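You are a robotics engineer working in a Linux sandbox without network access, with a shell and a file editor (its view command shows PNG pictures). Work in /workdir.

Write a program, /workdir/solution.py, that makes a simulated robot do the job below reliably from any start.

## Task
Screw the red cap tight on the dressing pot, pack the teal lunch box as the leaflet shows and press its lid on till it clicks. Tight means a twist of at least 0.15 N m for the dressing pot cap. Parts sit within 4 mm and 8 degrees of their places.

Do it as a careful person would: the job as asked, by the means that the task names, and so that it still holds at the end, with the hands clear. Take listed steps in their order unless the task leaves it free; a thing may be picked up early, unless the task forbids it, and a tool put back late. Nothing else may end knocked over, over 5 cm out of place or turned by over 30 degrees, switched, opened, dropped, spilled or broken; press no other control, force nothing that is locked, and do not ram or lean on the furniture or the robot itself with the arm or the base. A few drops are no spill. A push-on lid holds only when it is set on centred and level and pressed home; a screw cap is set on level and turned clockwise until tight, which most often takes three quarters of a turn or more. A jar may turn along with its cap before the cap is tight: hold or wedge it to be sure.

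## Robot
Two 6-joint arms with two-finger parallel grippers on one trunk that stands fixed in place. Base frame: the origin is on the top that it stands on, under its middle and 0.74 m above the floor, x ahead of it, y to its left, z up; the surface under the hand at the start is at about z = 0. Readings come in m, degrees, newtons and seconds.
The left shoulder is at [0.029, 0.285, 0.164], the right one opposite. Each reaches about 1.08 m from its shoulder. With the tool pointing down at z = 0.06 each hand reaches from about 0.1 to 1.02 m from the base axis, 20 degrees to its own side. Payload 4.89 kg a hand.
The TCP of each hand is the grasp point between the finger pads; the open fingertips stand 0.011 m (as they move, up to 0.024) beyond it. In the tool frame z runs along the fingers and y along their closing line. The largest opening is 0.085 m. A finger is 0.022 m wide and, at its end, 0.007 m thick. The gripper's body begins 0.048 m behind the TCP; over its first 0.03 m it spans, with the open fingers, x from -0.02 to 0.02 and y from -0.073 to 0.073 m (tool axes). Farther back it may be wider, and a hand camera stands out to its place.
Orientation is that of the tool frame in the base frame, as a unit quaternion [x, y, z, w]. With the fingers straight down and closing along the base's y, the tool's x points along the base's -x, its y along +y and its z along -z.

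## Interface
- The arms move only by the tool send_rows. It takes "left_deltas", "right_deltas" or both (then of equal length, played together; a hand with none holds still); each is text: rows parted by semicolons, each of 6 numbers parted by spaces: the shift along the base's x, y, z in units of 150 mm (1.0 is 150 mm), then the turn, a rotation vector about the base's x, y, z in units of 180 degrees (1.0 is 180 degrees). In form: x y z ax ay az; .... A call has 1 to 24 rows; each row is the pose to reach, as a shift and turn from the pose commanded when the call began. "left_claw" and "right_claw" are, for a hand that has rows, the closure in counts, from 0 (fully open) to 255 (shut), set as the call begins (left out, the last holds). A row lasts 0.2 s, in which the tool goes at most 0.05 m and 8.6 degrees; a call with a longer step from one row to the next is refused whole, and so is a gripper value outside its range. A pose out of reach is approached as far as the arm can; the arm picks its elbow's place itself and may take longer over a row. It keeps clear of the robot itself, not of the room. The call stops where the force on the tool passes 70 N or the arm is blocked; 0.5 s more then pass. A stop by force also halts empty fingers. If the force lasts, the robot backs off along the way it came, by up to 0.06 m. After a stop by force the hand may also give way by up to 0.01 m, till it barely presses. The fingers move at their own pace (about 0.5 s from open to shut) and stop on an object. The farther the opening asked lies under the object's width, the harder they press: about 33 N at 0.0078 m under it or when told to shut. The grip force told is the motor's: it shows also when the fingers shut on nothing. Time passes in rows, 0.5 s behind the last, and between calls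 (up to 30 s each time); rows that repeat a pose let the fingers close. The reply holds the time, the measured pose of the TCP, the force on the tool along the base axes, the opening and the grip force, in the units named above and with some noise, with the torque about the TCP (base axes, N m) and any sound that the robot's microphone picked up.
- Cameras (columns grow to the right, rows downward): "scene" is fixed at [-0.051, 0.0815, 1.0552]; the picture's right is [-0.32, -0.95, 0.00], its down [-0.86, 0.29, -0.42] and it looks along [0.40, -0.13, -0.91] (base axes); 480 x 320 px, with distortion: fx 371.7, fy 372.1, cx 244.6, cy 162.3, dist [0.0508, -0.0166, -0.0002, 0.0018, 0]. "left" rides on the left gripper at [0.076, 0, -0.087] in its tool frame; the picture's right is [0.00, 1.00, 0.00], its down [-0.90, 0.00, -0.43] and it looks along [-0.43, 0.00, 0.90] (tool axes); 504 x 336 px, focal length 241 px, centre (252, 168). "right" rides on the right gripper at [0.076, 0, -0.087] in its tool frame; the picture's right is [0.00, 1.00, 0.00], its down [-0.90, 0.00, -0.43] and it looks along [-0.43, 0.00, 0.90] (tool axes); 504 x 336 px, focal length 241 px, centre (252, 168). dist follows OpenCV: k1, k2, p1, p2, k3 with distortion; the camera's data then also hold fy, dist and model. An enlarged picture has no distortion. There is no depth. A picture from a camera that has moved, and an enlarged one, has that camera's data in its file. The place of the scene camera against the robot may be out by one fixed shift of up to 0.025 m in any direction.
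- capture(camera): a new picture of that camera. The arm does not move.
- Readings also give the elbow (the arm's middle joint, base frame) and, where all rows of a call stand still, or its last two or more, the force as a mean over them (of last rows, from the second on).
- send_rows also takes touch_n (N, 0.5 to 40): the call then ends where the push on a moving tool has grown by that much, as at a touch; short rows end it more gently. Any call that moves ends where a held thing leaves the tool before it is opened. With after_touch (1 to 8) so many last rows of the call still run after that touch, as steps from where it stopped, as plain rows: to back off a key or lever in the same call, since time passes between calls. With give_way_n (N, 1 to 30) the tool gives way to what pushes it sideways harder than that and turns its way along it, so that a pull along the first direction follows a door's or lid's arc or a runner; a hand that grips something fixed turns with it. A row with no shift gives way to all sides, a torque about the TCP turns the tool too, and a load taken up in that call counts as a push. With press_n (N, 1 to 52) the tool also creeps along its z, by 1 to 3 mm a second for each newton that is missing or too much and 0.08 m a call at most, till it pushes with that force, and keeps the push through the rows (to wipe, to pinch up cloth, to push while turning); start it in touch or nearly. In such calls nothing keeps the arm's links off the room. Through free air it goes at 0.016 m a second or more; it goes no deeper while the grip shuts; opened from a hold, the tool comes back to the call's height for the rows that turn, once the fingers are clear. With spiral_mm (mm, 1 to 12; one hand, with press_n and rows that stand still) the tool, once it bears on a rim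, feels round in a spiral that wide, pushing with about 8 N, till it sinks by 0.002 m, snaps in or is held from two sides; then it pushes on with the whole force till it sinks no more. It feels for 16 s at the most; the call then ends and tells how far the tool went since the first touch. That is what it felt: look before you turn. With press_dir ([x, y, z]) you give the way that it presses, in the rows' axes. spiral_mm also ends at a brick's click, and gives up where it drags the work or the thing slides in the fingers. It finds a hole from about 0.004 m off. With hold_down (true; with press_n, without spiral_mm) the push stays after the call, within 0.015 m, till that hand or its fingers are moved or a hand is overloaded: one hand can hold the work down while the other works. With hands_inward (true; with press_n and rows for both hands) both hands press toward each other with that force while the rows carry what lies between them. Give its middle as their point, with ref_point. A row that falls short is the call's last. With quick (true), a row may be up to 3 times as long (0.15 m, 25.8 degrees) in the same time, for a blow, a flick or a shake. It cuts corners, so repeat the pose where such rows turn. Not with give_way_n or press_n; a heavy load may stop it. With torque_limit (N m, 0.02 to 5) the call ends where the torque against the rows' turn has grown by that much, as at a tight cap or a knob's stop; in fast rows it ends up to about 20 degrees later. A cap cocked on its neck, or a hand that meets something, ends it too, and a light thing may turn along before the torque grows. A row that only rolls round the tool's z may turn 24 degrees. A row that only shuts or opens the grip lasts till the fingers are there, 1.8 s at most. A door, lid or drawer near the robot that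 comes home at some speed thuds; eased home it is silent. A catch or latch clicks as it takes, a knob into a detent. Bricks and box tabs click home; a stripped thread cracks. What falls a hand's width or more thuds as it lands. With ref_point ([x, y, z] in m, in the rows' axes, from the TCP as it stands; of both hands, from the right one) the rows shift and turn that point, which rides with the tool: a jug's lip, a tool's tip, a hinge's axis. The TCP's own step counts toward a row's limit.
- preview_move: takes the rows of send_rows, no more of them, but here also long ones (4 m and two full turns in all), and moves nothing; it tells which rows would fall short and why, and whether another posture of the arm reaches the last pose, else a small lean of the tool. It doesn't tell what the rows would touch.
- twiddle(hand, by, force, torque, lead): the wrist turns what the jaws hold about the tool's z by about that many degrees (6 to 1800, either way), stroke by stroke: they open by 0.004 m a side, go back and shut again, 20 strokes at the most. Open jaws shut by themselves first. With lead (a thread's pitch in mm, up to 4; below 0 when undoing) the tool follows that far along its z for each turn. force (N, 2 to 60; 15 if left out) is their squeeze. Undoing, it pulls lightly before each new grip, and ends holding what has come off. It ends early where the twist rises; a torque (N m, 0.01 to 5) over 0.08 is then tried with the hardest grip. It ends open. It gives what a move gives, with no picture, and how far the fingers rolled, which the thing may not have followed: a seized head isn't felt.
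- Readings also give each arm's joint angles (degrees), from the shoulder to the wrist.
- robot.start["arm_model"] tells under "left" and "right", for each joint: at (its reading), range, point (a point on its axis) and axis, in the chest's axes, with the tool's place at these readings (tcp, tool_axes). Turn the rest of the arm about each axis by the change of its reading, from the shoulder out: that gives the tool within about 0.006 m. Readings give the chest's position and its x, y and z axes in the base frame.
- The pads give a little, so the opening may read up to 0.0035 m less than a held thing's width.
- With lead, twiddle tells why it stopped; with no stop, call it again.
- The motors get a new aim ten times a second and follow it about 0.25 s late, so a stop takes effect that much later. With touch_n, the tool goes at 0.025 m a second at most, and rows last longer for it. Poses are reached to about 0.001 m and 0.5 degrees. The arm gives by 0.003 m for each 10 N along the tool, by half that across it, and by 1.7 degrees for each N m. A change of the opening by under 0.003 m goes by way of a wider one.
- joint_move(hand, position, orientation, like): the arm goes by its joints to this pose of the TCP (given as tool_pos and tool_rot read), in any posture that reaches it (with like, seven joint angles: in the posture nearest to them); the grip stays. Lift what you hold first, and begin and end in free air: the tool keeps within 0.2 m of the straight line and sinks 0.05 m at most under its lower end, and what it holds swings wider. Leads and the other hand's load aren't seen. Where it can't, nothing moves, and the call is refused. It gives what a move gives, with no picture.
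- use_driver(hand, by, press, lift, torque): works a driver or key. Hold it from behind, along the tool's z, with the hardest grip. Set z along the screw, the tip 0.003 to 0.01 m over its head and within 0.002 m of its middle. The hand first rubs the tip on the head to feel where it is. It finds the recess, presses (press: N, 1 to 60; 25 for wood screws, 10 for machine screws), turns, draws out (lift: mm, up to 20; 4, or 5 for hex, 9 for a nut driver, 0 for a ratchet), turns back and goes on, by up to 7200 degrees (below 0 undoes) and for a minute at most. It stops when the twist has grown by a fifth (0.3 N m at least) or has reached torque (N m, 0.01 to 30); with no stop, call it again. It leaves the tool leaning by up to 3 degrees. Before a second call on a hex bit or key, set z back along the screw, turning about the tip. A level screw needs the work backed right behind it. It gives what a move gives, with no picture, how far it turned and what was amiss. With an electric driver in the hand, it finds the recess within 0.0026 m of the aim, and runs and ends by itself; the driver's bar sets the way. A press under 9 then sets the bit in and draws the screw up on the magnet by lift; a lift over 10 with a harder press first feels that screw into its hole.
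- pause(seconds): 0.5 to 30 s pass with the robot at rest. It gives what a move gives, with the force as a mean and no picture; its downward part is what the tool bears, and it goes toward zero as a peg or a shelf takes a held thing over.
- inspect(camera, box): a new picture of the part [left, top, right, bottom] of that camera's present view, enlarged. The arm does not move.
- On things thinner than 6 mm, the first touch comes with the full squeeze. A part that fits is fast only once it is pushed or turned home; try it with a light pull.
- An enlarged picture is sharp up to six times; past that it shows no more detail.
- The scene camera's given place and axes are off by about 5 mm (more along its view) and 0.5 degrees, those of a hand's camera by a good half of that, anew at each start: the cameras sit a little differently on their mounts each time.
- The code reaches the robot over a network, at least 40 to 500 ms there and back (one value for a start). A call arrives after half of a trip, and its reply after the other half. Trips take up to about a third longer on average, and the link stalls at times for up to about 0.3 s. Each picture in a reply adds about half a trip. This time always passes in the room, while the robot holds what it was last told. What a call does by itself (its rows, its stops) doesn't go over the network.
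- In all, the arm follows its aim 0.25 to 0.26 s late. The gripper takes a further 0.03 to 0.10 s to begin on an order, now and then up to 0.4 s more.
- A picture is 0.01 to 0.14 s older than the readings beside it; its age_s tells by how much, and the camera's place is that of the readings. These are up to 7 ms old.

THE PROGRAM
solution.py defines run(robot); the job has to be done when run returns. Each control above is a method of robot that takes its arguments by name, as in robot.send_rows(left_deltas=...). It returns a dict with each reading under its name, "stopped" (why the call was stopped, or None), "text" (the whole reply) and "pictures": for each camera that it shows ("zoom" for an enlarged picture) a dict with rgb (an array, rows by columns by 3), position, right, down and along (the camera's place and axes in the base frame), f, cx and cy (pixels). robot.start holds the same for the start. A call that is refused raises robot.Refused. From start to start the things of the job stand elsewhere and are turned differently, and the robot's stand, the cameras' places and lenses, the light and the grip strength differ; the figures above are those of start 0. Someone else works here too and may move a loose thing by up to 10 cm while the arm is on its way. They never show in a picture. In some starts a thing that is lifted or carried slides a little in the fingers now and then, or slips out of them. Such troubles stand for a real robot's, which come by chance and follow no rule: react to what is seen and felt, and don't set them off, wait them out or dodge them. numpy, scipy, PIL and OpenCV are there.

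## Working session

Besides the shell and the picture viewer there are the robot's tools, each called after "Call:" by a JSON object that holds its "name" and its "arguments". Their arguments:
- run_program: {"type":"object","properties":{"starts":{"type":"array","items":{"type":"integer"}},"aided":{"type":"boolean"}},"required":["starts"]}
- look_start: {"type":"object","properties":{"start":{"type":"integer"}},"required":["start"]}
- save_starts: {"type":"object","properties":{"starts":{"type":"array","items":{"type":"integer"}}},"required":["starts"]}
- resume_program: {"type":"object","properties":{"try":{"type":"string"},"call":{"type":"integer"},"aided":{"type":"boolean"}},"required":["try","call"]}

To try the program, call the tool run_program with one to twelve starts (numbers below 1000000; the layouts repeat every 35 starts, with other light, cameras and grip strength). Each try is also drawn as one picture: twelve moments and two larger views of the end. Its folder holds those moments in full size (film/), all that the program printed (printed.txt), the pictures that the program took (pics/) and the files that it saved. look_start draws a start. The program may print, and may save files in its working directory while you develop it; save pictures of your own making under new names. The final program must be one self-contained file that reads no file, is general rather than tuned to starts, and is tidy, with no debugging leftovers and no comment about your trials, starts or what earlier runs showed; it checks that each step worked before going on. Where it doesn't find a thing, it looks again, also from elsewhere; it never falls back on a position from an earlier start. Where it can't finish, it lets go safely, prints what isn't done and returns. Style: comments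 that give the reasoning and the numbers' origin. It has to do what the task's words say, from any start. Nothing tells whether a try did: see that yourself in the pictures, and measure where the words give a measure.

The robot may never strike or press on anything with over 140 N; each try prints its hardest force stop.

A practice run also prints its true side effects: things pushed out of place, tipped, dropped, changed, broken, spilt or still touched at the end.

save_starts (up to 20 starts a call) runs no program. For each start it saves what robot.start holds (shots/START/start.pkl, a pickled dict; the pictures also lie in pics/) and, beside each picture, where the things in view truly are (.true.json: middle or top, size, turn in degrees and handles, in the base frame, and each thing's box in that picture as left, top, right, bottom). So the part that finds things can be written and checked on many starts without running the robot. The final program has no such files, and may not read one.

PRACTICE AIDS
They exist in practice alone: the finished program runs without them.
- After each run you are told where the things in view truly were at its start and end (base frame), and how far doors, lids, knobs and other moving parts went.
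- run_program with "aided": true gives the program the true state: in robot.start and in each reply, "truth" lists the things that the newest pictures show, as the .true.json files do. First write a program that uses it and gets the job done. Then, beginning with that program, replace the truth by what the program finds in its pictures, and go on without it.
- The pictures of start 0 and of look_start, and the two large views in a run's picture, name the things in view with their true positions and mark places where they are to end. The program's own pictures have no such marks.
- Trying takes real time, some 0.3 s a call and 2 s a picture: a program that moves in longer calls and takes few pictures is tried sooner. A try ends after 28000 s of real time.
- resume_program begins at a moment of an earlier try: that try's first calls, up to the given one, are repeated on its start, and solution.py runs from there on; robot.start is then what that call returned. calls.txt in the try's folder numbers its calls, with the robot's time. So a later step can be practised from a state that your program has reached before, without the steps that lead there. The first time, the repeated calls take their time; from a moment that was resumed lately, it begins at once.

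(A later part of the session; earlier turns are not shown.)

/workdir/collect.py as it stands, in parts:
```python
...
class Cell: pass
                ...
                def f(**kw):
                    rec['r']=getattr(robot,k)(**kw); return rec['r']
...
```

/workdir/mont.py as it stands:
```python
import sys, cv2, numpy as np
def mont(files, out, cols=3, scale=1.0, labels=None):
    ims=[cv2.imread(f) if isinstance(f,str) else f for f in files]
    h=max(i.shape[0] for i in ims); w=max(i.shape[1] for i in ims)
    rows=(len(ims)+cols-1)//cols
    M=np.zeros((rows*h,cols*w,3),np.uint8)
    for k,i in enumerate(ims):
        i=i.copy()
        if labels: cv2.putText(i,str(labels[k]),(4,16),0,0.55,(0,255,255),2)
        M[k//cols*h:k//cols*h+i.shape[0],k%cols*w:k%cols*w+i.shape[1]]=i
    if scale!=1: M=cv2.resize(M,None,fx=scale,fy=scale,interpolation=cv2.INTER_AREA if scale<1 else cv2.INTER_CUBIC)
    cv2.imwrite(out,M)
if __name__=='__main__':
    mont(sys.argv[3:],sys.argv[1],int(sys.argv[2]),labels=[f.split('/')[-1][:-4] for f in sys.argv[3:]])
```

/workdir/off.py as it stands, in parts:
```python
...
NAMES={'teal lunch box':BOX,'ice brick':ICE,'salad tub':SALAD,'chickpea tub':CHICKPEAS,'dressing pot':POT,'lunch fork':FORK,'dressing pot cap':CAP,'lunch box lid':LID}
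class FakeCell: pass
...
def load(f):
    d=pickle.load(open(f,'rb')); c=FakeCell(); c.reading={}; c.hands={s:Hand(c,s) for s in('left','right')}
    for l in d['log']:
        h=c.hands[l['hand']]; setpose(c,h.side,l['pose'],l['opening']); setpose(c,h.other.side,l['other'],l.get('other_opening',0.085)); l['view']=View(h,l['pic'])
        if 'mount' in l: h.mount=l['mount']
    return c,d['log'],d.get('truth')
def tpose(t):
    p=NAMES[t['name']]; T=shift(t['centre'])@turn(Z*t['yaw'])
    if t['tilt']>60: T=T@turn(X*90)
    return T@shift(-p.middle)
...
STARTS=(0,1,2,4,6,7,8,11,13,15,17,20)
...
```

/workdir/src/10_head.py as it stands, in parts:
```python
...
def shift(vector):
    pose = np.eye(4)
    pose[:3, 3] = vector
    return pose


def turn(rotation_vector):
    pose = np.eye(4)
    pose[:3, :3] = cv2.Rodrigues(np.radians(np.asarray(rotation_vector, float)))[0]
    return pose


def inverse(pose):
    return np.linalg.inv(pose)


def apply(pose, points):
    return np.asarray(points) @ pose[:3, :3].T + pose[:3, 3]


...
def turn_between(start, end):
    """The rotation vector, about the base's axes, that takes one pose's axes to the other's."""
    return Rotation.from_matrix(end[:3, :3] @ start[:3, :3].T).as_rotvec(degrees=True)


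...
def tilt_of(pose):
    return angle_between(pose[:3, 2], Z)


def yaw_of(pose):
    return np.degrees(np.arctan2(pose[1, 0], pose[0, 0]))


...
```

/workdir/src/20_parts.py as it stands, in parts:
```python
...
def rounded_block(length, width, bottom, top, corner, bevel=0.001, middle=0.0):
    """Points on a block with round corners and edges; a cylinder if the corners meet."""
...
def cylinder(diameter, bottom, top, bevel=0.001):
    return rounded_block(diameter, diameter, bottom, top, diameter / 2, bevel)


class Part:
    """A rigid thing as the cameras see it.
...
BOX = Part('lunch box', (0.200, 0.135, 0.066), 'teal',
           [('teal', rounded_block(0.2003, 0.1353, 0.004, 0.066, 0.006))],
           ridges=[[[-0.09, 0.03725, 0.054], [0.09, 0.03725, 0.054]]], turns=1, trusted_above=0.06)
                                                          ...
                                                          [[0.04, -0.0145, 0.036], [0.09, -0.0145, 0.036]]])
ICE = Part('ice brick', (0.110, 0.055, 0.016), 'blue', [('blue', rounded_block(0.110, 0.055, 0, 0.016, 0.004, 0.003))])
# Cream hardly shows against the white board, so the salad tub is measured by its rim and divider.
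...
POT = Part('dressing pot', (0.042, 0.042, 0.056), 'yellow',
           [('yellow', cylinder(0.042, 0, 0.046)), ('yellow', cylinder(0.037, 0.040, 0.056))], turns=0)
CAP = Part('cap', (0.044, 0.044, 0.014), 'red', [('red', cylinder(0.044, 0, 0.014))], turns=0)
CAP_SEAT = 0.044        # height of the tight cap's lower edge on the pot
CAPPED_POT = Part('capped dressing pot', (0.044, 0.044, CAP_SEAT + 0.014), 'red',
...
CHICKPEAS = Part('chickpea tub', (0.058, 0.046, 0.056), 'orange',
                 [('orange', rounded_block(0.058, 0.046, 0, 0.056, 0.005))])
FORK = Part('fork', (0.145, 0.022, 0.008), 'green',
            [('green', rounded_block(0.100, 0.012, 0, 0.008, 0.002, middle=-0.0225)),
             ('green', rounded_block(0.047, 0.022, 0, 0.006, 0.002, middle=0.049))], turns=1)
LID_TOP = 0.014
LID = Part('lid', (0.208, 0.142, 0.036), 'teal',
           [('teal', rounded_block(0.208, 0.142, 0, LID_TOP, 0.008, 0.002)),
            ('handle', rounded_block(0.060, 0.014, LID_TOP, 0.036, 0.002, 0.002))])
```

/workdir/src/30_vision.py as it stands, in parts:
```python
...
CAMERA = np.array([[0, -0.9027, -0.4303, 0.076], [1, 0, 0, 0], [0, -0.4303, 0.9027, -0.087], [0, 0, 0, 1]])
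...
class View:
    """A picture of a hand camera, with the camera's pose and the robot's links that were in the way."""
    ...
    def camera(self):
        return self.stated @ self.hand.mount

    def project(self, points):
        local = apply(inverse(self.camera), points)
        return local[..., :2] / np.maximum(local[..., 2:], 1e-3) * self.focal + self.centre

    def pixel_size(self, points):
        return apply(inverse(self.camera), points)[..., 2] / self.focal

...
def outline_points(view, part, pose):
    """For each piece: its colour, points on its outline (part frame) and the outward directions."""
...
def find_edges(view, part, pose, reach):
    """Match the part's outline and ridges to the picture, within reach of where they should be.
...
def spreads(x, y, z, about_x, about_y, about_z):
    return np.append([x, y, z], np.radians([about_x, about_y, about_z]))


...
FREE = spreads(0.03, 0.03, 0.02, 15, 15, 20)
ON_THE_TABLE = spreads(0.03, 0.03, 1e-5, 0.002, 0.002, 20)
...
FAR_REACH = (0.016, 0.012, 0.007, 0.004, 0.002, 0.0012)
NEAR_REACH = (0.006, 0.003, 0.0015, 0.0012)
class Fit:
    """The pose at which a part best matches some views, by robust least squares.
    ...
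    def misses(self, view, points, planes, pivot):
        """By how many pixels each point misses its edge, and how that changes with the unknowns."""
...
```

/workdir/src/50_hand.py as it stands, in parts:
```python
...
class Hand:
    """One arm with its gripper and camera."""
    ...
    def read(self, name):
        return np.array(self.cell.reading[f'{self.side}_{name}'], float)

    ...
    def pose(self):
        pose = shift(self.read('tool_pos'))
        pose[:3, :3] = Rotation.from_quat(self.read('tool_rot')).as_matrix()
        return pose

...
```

```bash
cd /workdir && grep -m2 -o "the force on the tool changed.*" runs/014_start51/printed.txt | cut -c1-200; python t_fit.py "chickpea tub" | tail -7 | cut -c1-700; cat > t_show.py <<'EOF'
exec(open('off.py').read())
ims=[]
for a in sys.argv[1:]:
    i,n,k=a.split(':'); c,L,tr=load(f'data/f{i}.pkl'); l=[l for l in L if n in l['name'] and (n!='pot' or 'cap' not in l['name'])][int(k)]; v=l['view']; p=NAMES[l['name']]
    px=v.project(apply(l['fit'],p.corners)); m=px.mean(0); r=np.ptp(px,axis=0).max()*0.55
    M=np.array([[200/r,0,200-m[0]*200/r],[0,200/r,200-m[1]*200/r]])
    im=cv2.warpAffine(np.clip(v.rgb[:,:,::-1],0,255).astype(np.uint8),M,(400,400),flags=cv2.INTER_CUBIC)
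    P=np.vstack([q for _,q,_ in outline_points(v,p,l['fit'])]+[np.linspace(a,b,20) for a,b in p.ridges])
    for q in v.project(apply(l['fit'],P))@M[:,:2].T+M[:,2]: cv2.circle(im,(int(q[0]*16),int(q[1]*16)),16,(255,0,255),-1,cv2.LINE_AA,4)
    ims.append(im)
mont(ims,'v/a.png',4)
EOF
python t_show.py 1:chick:0 2:chick:0 13:chick:0 13:chick:1 1:pot:0 11:pot:0 17:pot:1 13:cap:0 1:fork:0 13:fork:1 13:lid:0 13:ice:0
```

```text
the force on the tool changed by as much as was asked; the commanded pose now lies on the row's line, as far along as the tool got ["right joints allow a turn about the tool's z of: [30.0, -310.0]", "
the force on the tool changed by as much as was asked; the commanded pose now lies on the row's line, as far along as the tool got ["right joints allow a turn about the tool's z of: [310.0, -30.0]", "
ice brick mean [ 0.1  -0.35  0.3   2.4   0.1   0.82] mad [0.3  0.65 1.25 1.45 0.15 0.07] bad [(1, (1.5), (-1.8), (2.9), (12.3), (0.3), (0.68)), (2, (-0.1), (0.3), (4.2), (9.1), (-0.6), (0.62)), (4, (-2.0), (-1.0), (-2.7), (0.8), (0.2), (0.89)), (8, (-0.2), (-0.5), (0.1), (2.5), (0.4), (0.79)), (13, (1.8), (0.7), (-0.4), (1.1), (0.1), (0.84)), (15, (-0.2), (-1.0), (2.5), (5.3), (-0.3), (0.84)), (17, (0.0), (0.7), (0.3), (2.3), (0.1), (0.98)), (20, (0.6), (-1.2), (2.1), (2.7), (0.1), (0.57))]
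salad tub mean [ 0.7  -0.25  0.15  0.4  -0.15  0.96] mad [0.25 0.4  0.4  0.25 0.35 0.03] bad [(11, (1.6), (-0.6), (1.6), (0.9), (0.3), (0.96))]
chickpea tub mean [-0.3  -1.2  -2.    3.85  0.45  0.62] mad [0.55 1.2  1.4  2.95 1.   0.04] bad [(0, (1.3), (1.7), (-1.9), (-5.1), (-0.6), (0.6)), (1, (-0.4), (2.8), (-3.1), (-3.1), (1.5), (0.63)), (2, (2.1), (0.8), (-2.6), (6.0), (-0.5), (0.65)), (4, (0.2), (-0.0), (0.5), (5.2), (1.4), (0.63)), (6, (2.3), (-0.6), (-0.2), (7.6), (1.4), (0.52)), (7, (-0.9), (-1.8), (0.5), (-7.3), (0.9), (0.55)), (8, (-0.3), (-2.4), (-2.1), (3.7), (-1.2), (0.72)), (11, (-0.7), (-2.4), (-3.7), (4.0), (-0.0), (0.65)), (13, (-0.2), (-2.7), (0.5), (8.8), (1.4), (0.51)), (15, (-0.3), (-1.9), (-2.3), (4.6), (-0.9), (0.64)), (17, (-3.0), (2.0), (-2.5), (-3.9), (2.4), (0.57)), (20, (-1.3), (-2.1), (0.2), (2.4), (-1.4)
dressing pot mean [ 0.2  -0.4  -0.5   0.9   0.    0.71] mad [0.5 0.5 1.1 0.9 0.  0.1] bad [(0, (0.1), (-1.2), (-0.3), (2.6), 0, (0.7)), (4, (1.8), (-1.2), (-1.6), (9.6), 0, (0.38)), (8, (0.2), (-0.8), (-3.4), (1.4), 0, (0.55)), (11, (0.0), (0.1), (-2.1), (-0.3), 0, (0.94)), (20, (-0.7), (-1.4), (2.8), (1.8), 0, (0.65))]
lunch fork mean [-0.3  -0.15  1.05  7.65  0.    0.79] mad [0.15 0.35 0.85 3.9  0.25 0.05] bad [(0, (-0.3), (-0.3), (1.3), (3.7), (0.3), (0.61)), (1, (1.3), (-0.4), (2.3), (22.6), (-1.6), (0.87)), (2, (-0.3), (0.6), (0.2), (3.7), (-0.6), (0.94)), (4, (-0.9), (-1.4), (-2.7), (21.0), (0.2), (0.75)), (6, (-0.1), (0.2), (1.1), (9.4), (-0.0), (0.81)), (7, (-0.6), (-0.8), (0.0), (4.3), (0.1), (0.74)), (8, (0.4), (-0.2), (1.0), (2.5), (-0.3), (0.81)), (11, (0.8), (-0.5), (1.9), (6.9), (0.2), (0.69)), (13, (-0.4), (-0.1), (2.8), (8.4), (-0.0), (0.74)), (15, (-0.4), (-0.1), (-1.0), (14.3), (-0.0), (0.91)), (17, (-0.2), (0.4), (0.5), (11.5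), (0.5), (0.79)), (20, (-0.4), (0.5), (1.5), (4.2), (-0.6), (0.
dressing pot cap mean [-0.2   0.3   0.3   1.1   0.    0.81] mad [0.3  0.5  1.4  1.6  0.   0.06] bad [(1, (0.7), (-0.6), (-1.9), (8.5), 0, (0.7)), (2, (-0.1), (-0.2), (1.6), (0.4), 0, (0.81)), (4, (-1.1), (0.8), (-0.1), (5.0), 0, (0.74)), (6, (-0.5), (0.5), (1.7), (2.7), 0, (0.89)), (11, (-0.3), (0.9), (-1.4), (5.8), 0, (0.75)), (13, (0.1), (1.4), (1.8), (1.1), 0, (0.93)), (15, (-0.4), (-0.7), (3.4), (17.6), 0, (0.73))]
lunch box lid mean [-0.15  0.15 -0.65  0.55  0.15  0.84] mad [0.2  0.3  0.4  0.3  0.15 0.05] bad []
```

View /workdir/v/a.png

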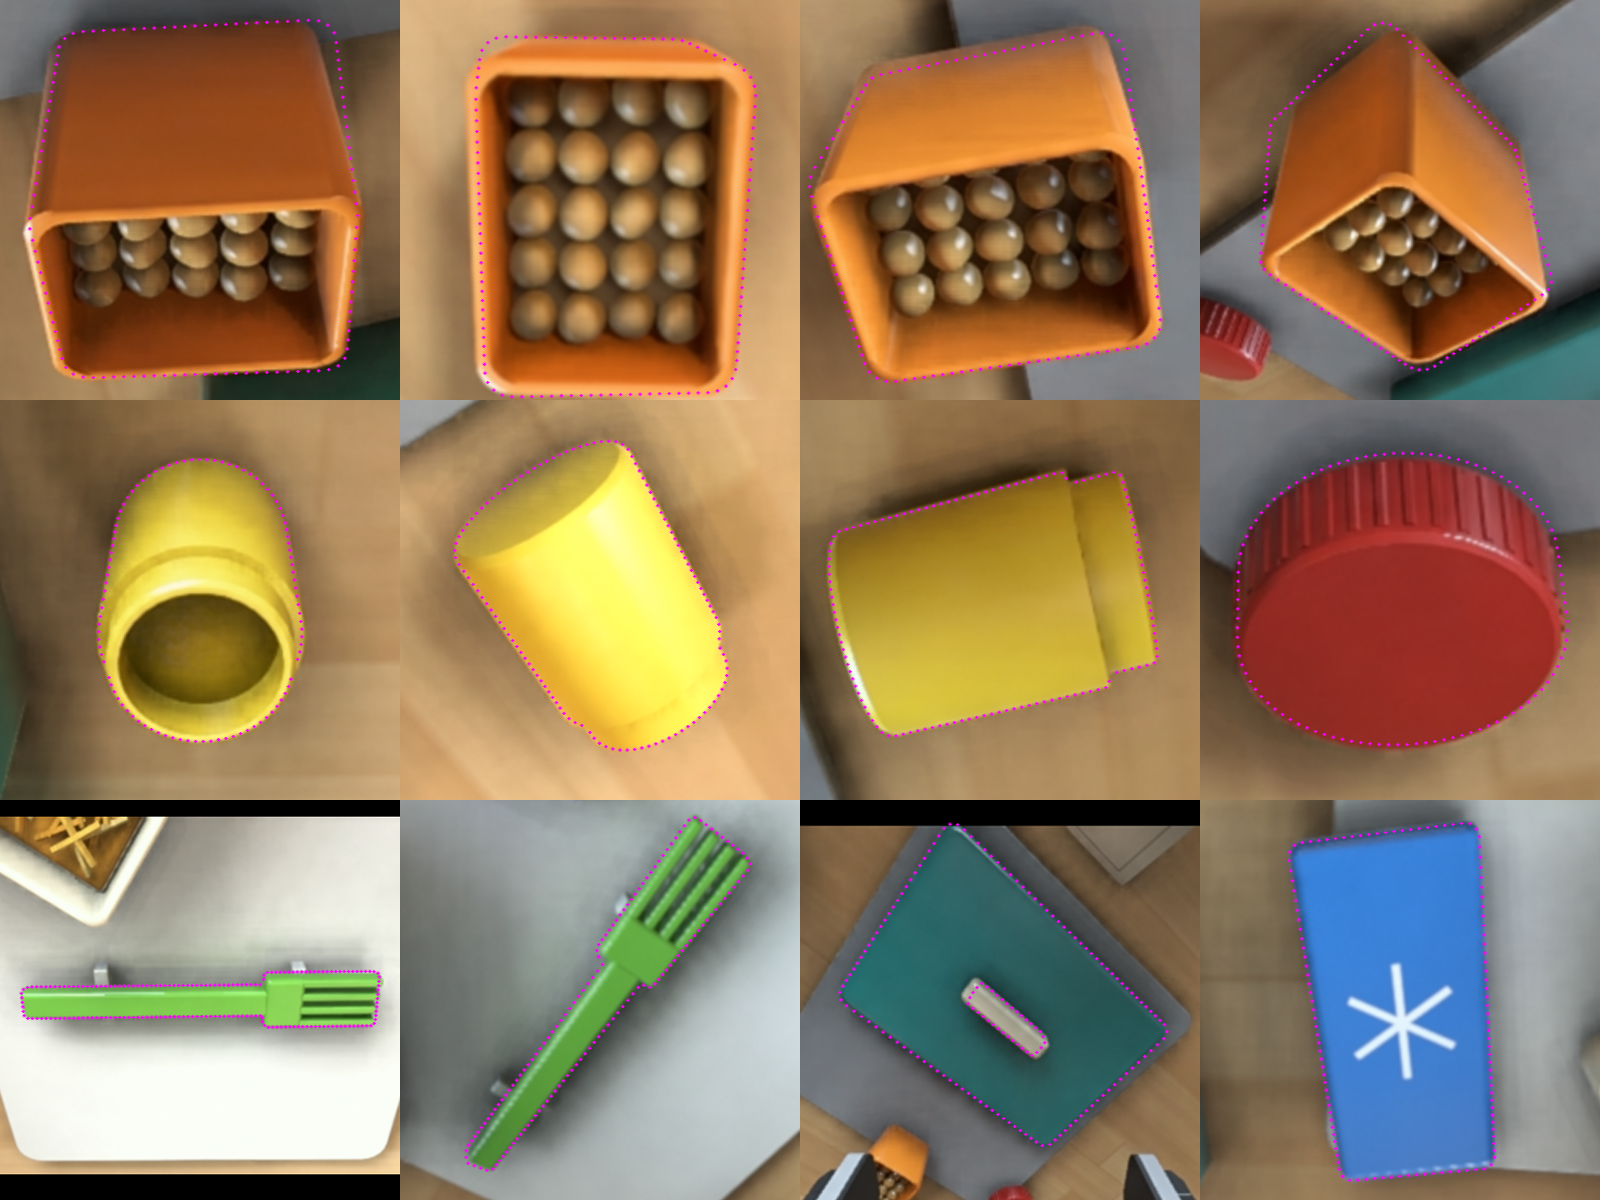

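```bash
cd /workdir && cat > t_shape.py <<'EOF'
exec(open('off.py').read())
np.set_printoptions(linewidth=200,suppress=True)
D=[load(f'data/f{i}.pkl')[1] for i in STARTS]
def cost(part,name,reaches=(0.003,0.0015,0.0012),upd=False):
    C=[];S=[]
    for L in D:
        ls=[l for l in L if l['name']==name]
        if len(ls)<2: continue
        vs=[l['view'] for l in ls]; f=Fit(part,vs,ls[0]['fit'],FREE,reaches)
        if upd: ls[0]['fit']=f.pose
        c=0;n=0
        for v in vs:
            p,pl,t=find_edges(v,part,f.pose,0.002); m=f.misses(v,p,pl,f.pose)[1]*v.pixel_size(f.pose[:3,3])/0.0004
            c+=(m**2/(1+m**2)).sum()+(t-len(m)); n+=t
        C.append(c/n); S.append(f.share)
    return np.mean(C),np.mean(S)
def rb(l,w,b,t,c,bev=1,mid=0): return rounded_block(l/1e3,w/1e3,b/1e3,t/1e3,c/1e3,min(bev,c)/1e3,mid/1e3)
M={'chickpea tub':(lambda p:Part('c',CHICKPEAS.size,'orange',[('orange',np.vstack([rb(58,46,56-p[4],56,p[2],p[3]),rb(58-p[0],46-p[1],0,2*p[3],p[2],p[3])]))]),[7,6,5,1,3],[1,1,1,.5,1]),
 'ice brick':(lambda p:Part('i',ICE.size,'blue',[('blue',rb(110+p[2],55+p[3],p[4],16,p[0],p[1]))]),[4,2,0,0,0],[1,.7,.4,.4,1]),
 'dressing pot cap':(lambda p:Part('i',CAP.size,'red',[('red',rb(44+p[0],44+p[0],p[2],14,22+p[0]/2,p[1]))]),[0,1,0],[.3,.5,.5]),
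 'dressing pot':(lambda p:Part('i',POT.size,'y',[('yellow',rb(42,42,p[3],p[0],21,p[2])),('yellow',rb(p[1],p[1],40,56,p[1]/2,p[4]))]),[46,37,1,0,1],[.7,.5,.5,.7,.5]),
 'lunch fork':(lambda p:Part('f',FORK.size,'g',[('green',rb(100,12,0,8,p[0],p[1],-22.5)),('green',rb(p[2],22,p[3],p[4],p[0],p[1],72.5-p[2]/2))]),[2,1,47,0,6],[.5,.5,1,1,1]),
 'lunch box lid':(lambda p:Part('l',LID.size,'t',[('teal',rb(208+p[6],142+p[7],p[8],p[0],p[1],p[2])),('handle',rb(p[3],p[4],p[0],36,p[5],p[5]))]),[14,8,2,70,16,3,0,0,0],[1,1,1,1,.5,1,.4,.4,1])}
for name in sys.argv[1:]:
    mk,p,st=M[name]; p=np.array(p,float); st=np.array(st,float); cost(mk(p),name,FAR_REACH,True); best=cost(mk(p),name)
    for it in range(3):
        for k in range(len(p)):
            for s in (1,-1):
                moved=False
                while True:
                    q=p.copy(); q[k]+=s*st[k]
                    try: r=cost(mk(q),name)
                    except Exception as e: break
                    if r[0]<best[0]-0.001: best,p,moved=r,q,True
                    else: break
                if moved: break
        cost(mk(p),name,NEAR_REACH,True); best=cost(mk(p),name); st*=0.7
    print(name,p.round(2),np.round(best,3),flush=True)
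EOF
export OMP_NUM_THREADS=1; (timeout 560 python t_shape.py "chickpea tub" "ice brick" "dressing pot cap" &  timeout 560 python t_shape.py "dressing pot" "lunch fork" "lunch box lid"; wait)
```

```text
chickpea tub [4.  5.3 5.3 2.1 3. ] [0.442 0.707]
dressing pot [46.7  37.    1.35  0.    1.  ] [0.446 0.71 ]
ice brick [ 4.   4.1 -0.2 -0.4 -1. ] [0.322 0.816]
dressing pot cap [ 0.15  1.24 -0.35] [0.386 0.806]
lunch fork [ 2.  2. 46.  1.  7.] [0.297 0.878]
lunch box lid [14.   9.   4.  69.  15.5  3.  -0.4  0.   0. ] [0.345 0.92 ]
```

```bash
cd /workdir && cat > t_x.py <<'EOF'
exec(open('off.py').read())
np.set_printoptions(linewidth=200,suppress=True)
L=pickle.load(open('v/box16.pkl','rb'))
for mode in ('tool','mix','pic'):
    c=FakeCell(); c.hands={s:Hand(c,s) for s in('left','right')}; h=c.hands['left']; vs=[]
    for l in L:
        c.reading=l['read']; v=View(h,l['pic']); vs.append(v)
        if mode=='tool': v.stated=h.pose@CAMERA
        if mode=='pic': v.stated[:3,3]=l['pic']['position']
    g=shift([0.373,-0.055,0])@turn(Z*-109)
    f=Fit(BOX,vs,g,ON_THE_TABLE,FAR_REACH+NEAR_REACH,hand=h)
    print(mode,(h.mount[:3,3]*1000).round(1),turn_between(np.eye(4),h.mount).round(2),f.share.round(3),(f.pose[:3,3]*1000).round(1),yaw_of(f.pose))
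    E=[]
    for v,l in zip(vs,L):
        q=Fit(BOX,[v],f.pose,spreads(.01,.01,.01,.002,.002,3),NEAR_REACH); d=inverse(f.pose)@q.pose; E.append([*d[:3,3]*1000,yaw_of(d)])
        p,pl,t=find_edges(v,BOX,q.pose,0.002); m=q.misses(v,p,pl,q.pose)[1]
        if mode=='mix': print(l['name'],v.focal,(v.camera[:3,3]-f.pose[:3,3]).round(2),round(180-tilt_of(v.camera)),np.round(E[-1],2),len(m),np.median(abs(m)).round(2),q.doubt[:3].round(4)*1000)
    print(np.std(E,0).round(2))
EOF
python t_x.py
```

```text
tool [-1.9  2.6  2.6] [ 0.04 -0.22  1.04] 0.987 [373.3 -55.1  -0. ] -109.31310602734024
[0.18 0.18 0.2  0.06]
mix [-2.5  2.5  2.6] [0.01 0.01 0.62] 0.983 [373.3 -55.1  -0. ] -108.87237039916012
box 389.1 [0.  0.  0.3] 13 [-0.05  0.03  0.19 -0.01] 156 0.1 [0.1 0.1 0.2]
box+ 595.0 [0.  0.  0.3] 13 [-0.04  0.    0.18 -0.02] 75 0.13 [0.2 0.1 0.3]
box- 610.0 [0.  0.  0.3] 13 [-0.19  0.05  0.08  0.01] 75 0.11 [0.2 0.1 0.4]
box 390.3 [-0.12 -0.    0.27] 40 [ 0.24 -0.02 -0.81 -0.04] 120 0.15 [0.1 0.2 0.2]
box+ 580.8 [-0.12 -0.    0.27] 40 [ 0.08 -0.54 -0.14 -0.02] 73 0.09 [0.4 1.  1.3]
box- 625.7 [-0.12 -0.    0.27] 40 [ 0.3  -0.68  0.11 -0.04] 72 0.09 [0.6 0.7 0.9]
box 390.9 [-0.02  0.1   0.28] 36 [-0.03  0.13 -0.29  0.03] 136 0.12 [0.1 0.1 0.2]
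box+ 663.3 [-0.02  0.1   0.28] 36 [-0.01  0.   -0.09  0.1 ] 86 0.2 [0.3 0.1 0.2]
box- 544.3 [-0.02  0.1   0.28] 36 [-0.04  0.07 -0.1   0.04] 88 0.13 [0.1 0.1 0.2]
box 394.1 [-0.  -0.   0.3] 12 [-0.04  0.08 -0.04  0.  ] 135 0.11 [0.1 0.1 0.2]
box+ 632.2 [-0.  -0.   0.3] 12 [ 0.09  0.06 -0.03  0.02] 84 0.16 [0.1 0.1 0.2]
box- 586.4 [-0.  -0.   0.3] 12 [-0.07  0.11 -0.12 -0.  ] 75 0.11 [0.2 0.1 0.2]
box 432.8 [0.06 0.04 0.32] 26 [-0.15  0.02 -0.15 -0.04] 143 0.14 [0.1 0.1 0.2]
box+ 705.7 [0.06 0.04 0.32] 26 [ 0.08  0.02  0.03 -0.07] 75 0.18 [0.2 0.1 0.3]
box- 632.2 [0.06 0.04 0.32] 26 [-0.11 -0.04  0.01 -0.03] 88 0.14 [0.1 0.1 0.3]
box 391.6 [-0.  -0.   0.3] 12 [-0.01  0.04  0.08 -0.01] 135 0.1 [0.1 0.1 0.2]
box+ 625.7 [-0.  -0.   0.3] 12 [ 0.11 -0.08  0.04  0.  ] 84 0.16 [0.2 0.1 0.2]
box- 583.6 [-0.  -0.   0.3] 12 [-0.08 -0.05 -0.02  0.01] 74 0.11 [0.2 0.1 0.2]
box 390.9 [-0.  -0.   0.3] 13 [ 0.14  0.03 -0.03 -0.02] 156 0.1 [0.1 0.1 0.2]
box+ 595.0 [-0.  -0.   0.3] 13 [ 0.16 -0.02 -0.1  -0.04] 76 0.12 [0.2 0.1 0.3]
box- 613.1 [-0.  -0.   0.3] 13 [-0.01 -0.03 -0.15 -0.  ] 77 0.12 [0.2 0.1 0.3]
box 390.3 [-0.02 -0.1   0.28] 36 [ 0.54  0.02 -0.17 -0.02] 130 0.13 [0.3 0.1 0.2]
box+ 537.1 [-0.02 -0.1   0.28] 36 [ 0.18 -0.01 -0.02  0.  ] 75 0.1 [0.3 0.1 0.2]
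box- 668.8 [-0.02 -0.1   0.28] 36 [ 0.22 -0.06 -0.02  0.01] 91 0.1 [0.2 0.1 0.2]
box 394.8 [0.01 0.05 0.29] 0 [ 0.07  0.12 -0.06  0.  ] 130 0.11 [0.1 0.1 0.2]
box+ 608.5 [0.01 0.05 0.29] 0 [-0.03  0.09 -0.2   0.01] 81 0.17 [0.2 0.1 0.2]
box- 610.0 [0.01 0.05 0.29] 0 [ 0.03  0.06 -0.01 -0.01] 87 0.1 [0.1 0.1 0.2]
box 436.6 [ 0.01 -0.01  0.33] 16 [-0.02 -0.03 -0.07 -0.02] 149 0.09 [0.1 0.1 0.2]
box+ 657.9 [ 0.01 -0.01  0.33] 16 [-0.01 -0.09 -0.1  -0.03] 79 0.07 [0.2 0.1 0.3]
box- 689.7 [ 0.01 -0.01  0.33] 16 [-0.22 -0.09 -0.17 -0.03] 70 0.06 [0.2 0.1 0.3]
[0.15 0.17 0.17 0.03]
pic [-3.1  3.3  1.7] [-0.01  0.32 -0.19] 0.977 [372.6 -56.1  -0. ] -108.0156375052041
[0.28 0.34 0.36 0.04]
```

```bash
cd /workdir && cat > t_x.py <<'EOF'
exec(open('off.py').read())
np.set_printoptions(linewidth=200,suppress=True)
for mode in ('tool','mix'):
  A=[]
  for i in STARTS:
    c,L,tr=load(f'data/c{i}.pkl')
    for h in c.hands.values():
        ls=[l for l in L if l['name']=='cal' and l['hand']==h.side]; vs=[l['view'] for l in ls]
        if mode=='tool':
            for l in ls: l['view'].stated=l['pose']@CAMERA
        f=Fit(BOX,vs,tpose(ls[0]['truth']),ON_THE_TABLE,FAR_REACH+NEAR_REACH,hand=h); E=[]
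        for v in vs:
            q=Fit(BOX,[v],f.pose,spreads(.01,.01,.01,3,3,3),NEAR_REACH,anchor=f.pose@shift(Z*0.066)); d=inverse(f.pose@shift(Z*0.066))@q.pose@shift(Z*0.066)
            p,pl,t=find_edges(v,BOX,q.pose,0.002); m=q.misses(v,p,pl,q.pose)[1]
            E.append([*d[:3,3]*1000,*turn_between(np.eye(4),d),np.median(abs(m)),q.share])
        A+=E
        if mode=='mix' and i in(15,1,13): print(i,h.side,(h.mount[:3,3]*1000).round(1),'\n',np.round(E,2))
  A=np.array(A); print(mode,np.median(abs(A),0).round(2)); print(np.median(abs(A.reshape(-1,3,8)),0).round(2))
EOF
python t_x.py
```

```text
tool [0.25 0.12 0.59 0.52 0.31 0.1  0.17 0.94]
[[0.35 0.16 0.59 0.48 0.29 0.1  0.16 0.94]
 [0.2  0.08 0.44 0.35 0.32 0.05 0.18 0.98]
 [0.38 0.29 1.09 0.76 0.32 0.18 0.18 0.9 ]]
1 left [-1.3 -0.5 -8.5] 
 [[-0.76 -0.97  2.09 -0.48 -0.04 -0.22  0.2   0.99]
 [ 0.29 -0.05  0.11  0.1   0.39  0.    0.23  0.99]
 [-1.11 -0.44 -1.14  0.43 -0.52  0.07  0.13  1.  ]]
1 right [-2.2  0.7 -6.1] 
 [[-0.18 -0.13 -0.39 -0.13 -0.26  0.12  0.08  0.99]
 [ 0.63 -0.13  0.74 -0.18  0.81  0.01  0.15  0.99]
 [-0.1   0.04 -0.23  0.42 -0.2   0.04  0.15  0.99]]
13 left [-1.1  2.3 -0.1] 
 [[ 1.23  0.15 -0.14 -0.43  0.57  0.01  0.12  0.93]
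 [ 0.06 -0.38 -0.32  0.37  0.07 -0.14  0.14  0.98]
 [-0.03  2.46 -2.5  -2.83  0.71  0.39  0.41  0.62]]
13 right [ 0.7 -0.8 -8.7] 
 [[-0.82 -0.2   0.09  0.74 -0.35  0.09  0.17  0.79]
 [ 0.03 -0.18  0.17  0.51 -0.03 -0.06  0.14  1.  ]
 [ 0.02  0.43  0.22 -0.78  0.35  0.19  0.19  0.74]]
15 left [-1.2 -2.1 -5.1] 
 [[-0.25  0.28  0.8   0.54  0.02  0.    0.25  0.93]
 [ 0.58  0.05  0.63 -0.34  0.05  0.08  0.31  0.92]
 [-0.13  0.9  -1.04 -0.68 -0.3  -0.17  0.25  0.99]]
15 right [-1.9 -0.3 -1.9] 
 [[ 0.29  0.63 -0.23 -0.96  0.59  0.22  0.21  1.  ]
 [-0.07  0.2   0.67  0.04 -0.49  0.05  0.24  0.9 ]
 [ 0.17 -0.31 -1.46 -0.59 -0.03 -0.14  0.11  0.93]]
mix [0.23 0.17 0.59 0.49 0.3  0.09 0.17 0.94]
[[0.32 0.14 0.43 0.45 0.27 0.09 0.16 0.94]
 [0.18 0.1  0.47 0.32 0.28 0.08 0.17 0.97]
 [0.19 0.37 1.09 0.66 0.37 0.13 0.18 0.89]]
```

```bash
cd /workdir && python - <<'EOF'
s=open('src/20_parts.py').read()
s=s.replace("rounded_block(0.110, 0.055, 0, 0.016, 0.004, 0.003)","rounded_block(0.110, 0.055, 0, 0.016, 0.004, 0.0035)")
s=s.replace("cylinder(0.042, 0, 0.046)","cylinder(0.042, 0, 0.0467)")
s=s.replace("CAP_SEAT = 0.044 ","CAP_SEAT = 0.047 ")
s=s.replace("[('orange', rounded_block(0.058, 0.046, 0, 0.056, 0.005))])","[('orange', np.vstack([rounded_block(0.053, 0.041, 0, 0.004, 0.005, 0.002),\n                                       rounded_block(0.058, 0.046, 0.052, 0.056, 0.005, 0.002)]))])")
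s=s.replace("rounded_block(0.100, 0.012, 0, 0.008, 0.002, middle=-0.0225)","rounded_block(0.104, 0.012, 0, 0.008, 0.002, 0.002, middle=-0.0205)")
s=s.replace("rounded_block(0.047, 0.022, 0, 0.006, 0.002, middle=0.049)","rounded_block(0.046, 0.022, 0, 0.008, 0.002, 0.002, middle=0.0495)")
s=s.replace("rounded_block(0.208, 0.142, 0, LID_TOP, 0.008, 0.002)","rounded_block(0.208, 0.142, 0, LID_TOP, 0.009, 0.0035)")
s=s.replace("rounded_block(0.060, 0.014, LID_TOP, 0.036, 0.002, 0.002)","rounded_block(0.070, 0.016, LID_TOP - 0.002, 0.036, 0.003, 0.003)")
open('src/20_parts.py','w').write(s)
EOF
cat > t_x.py <<'EOF'
exec(open('off.py').read())
ims=[]
for i in (0,2,6,13,17,20):
    c,L,tr=load(f'data/f{i}.pkl')
    ims+=[np.clip(L[k]['view'].rgb[:,:,::-1],0,255).astype(np.uint8) for k in ((0,2) if i%2==0 else (0,1))]
mont(ims,'v/a.png',4,0.85)
EOF
python t_x.py
```

```text
(no output)
```

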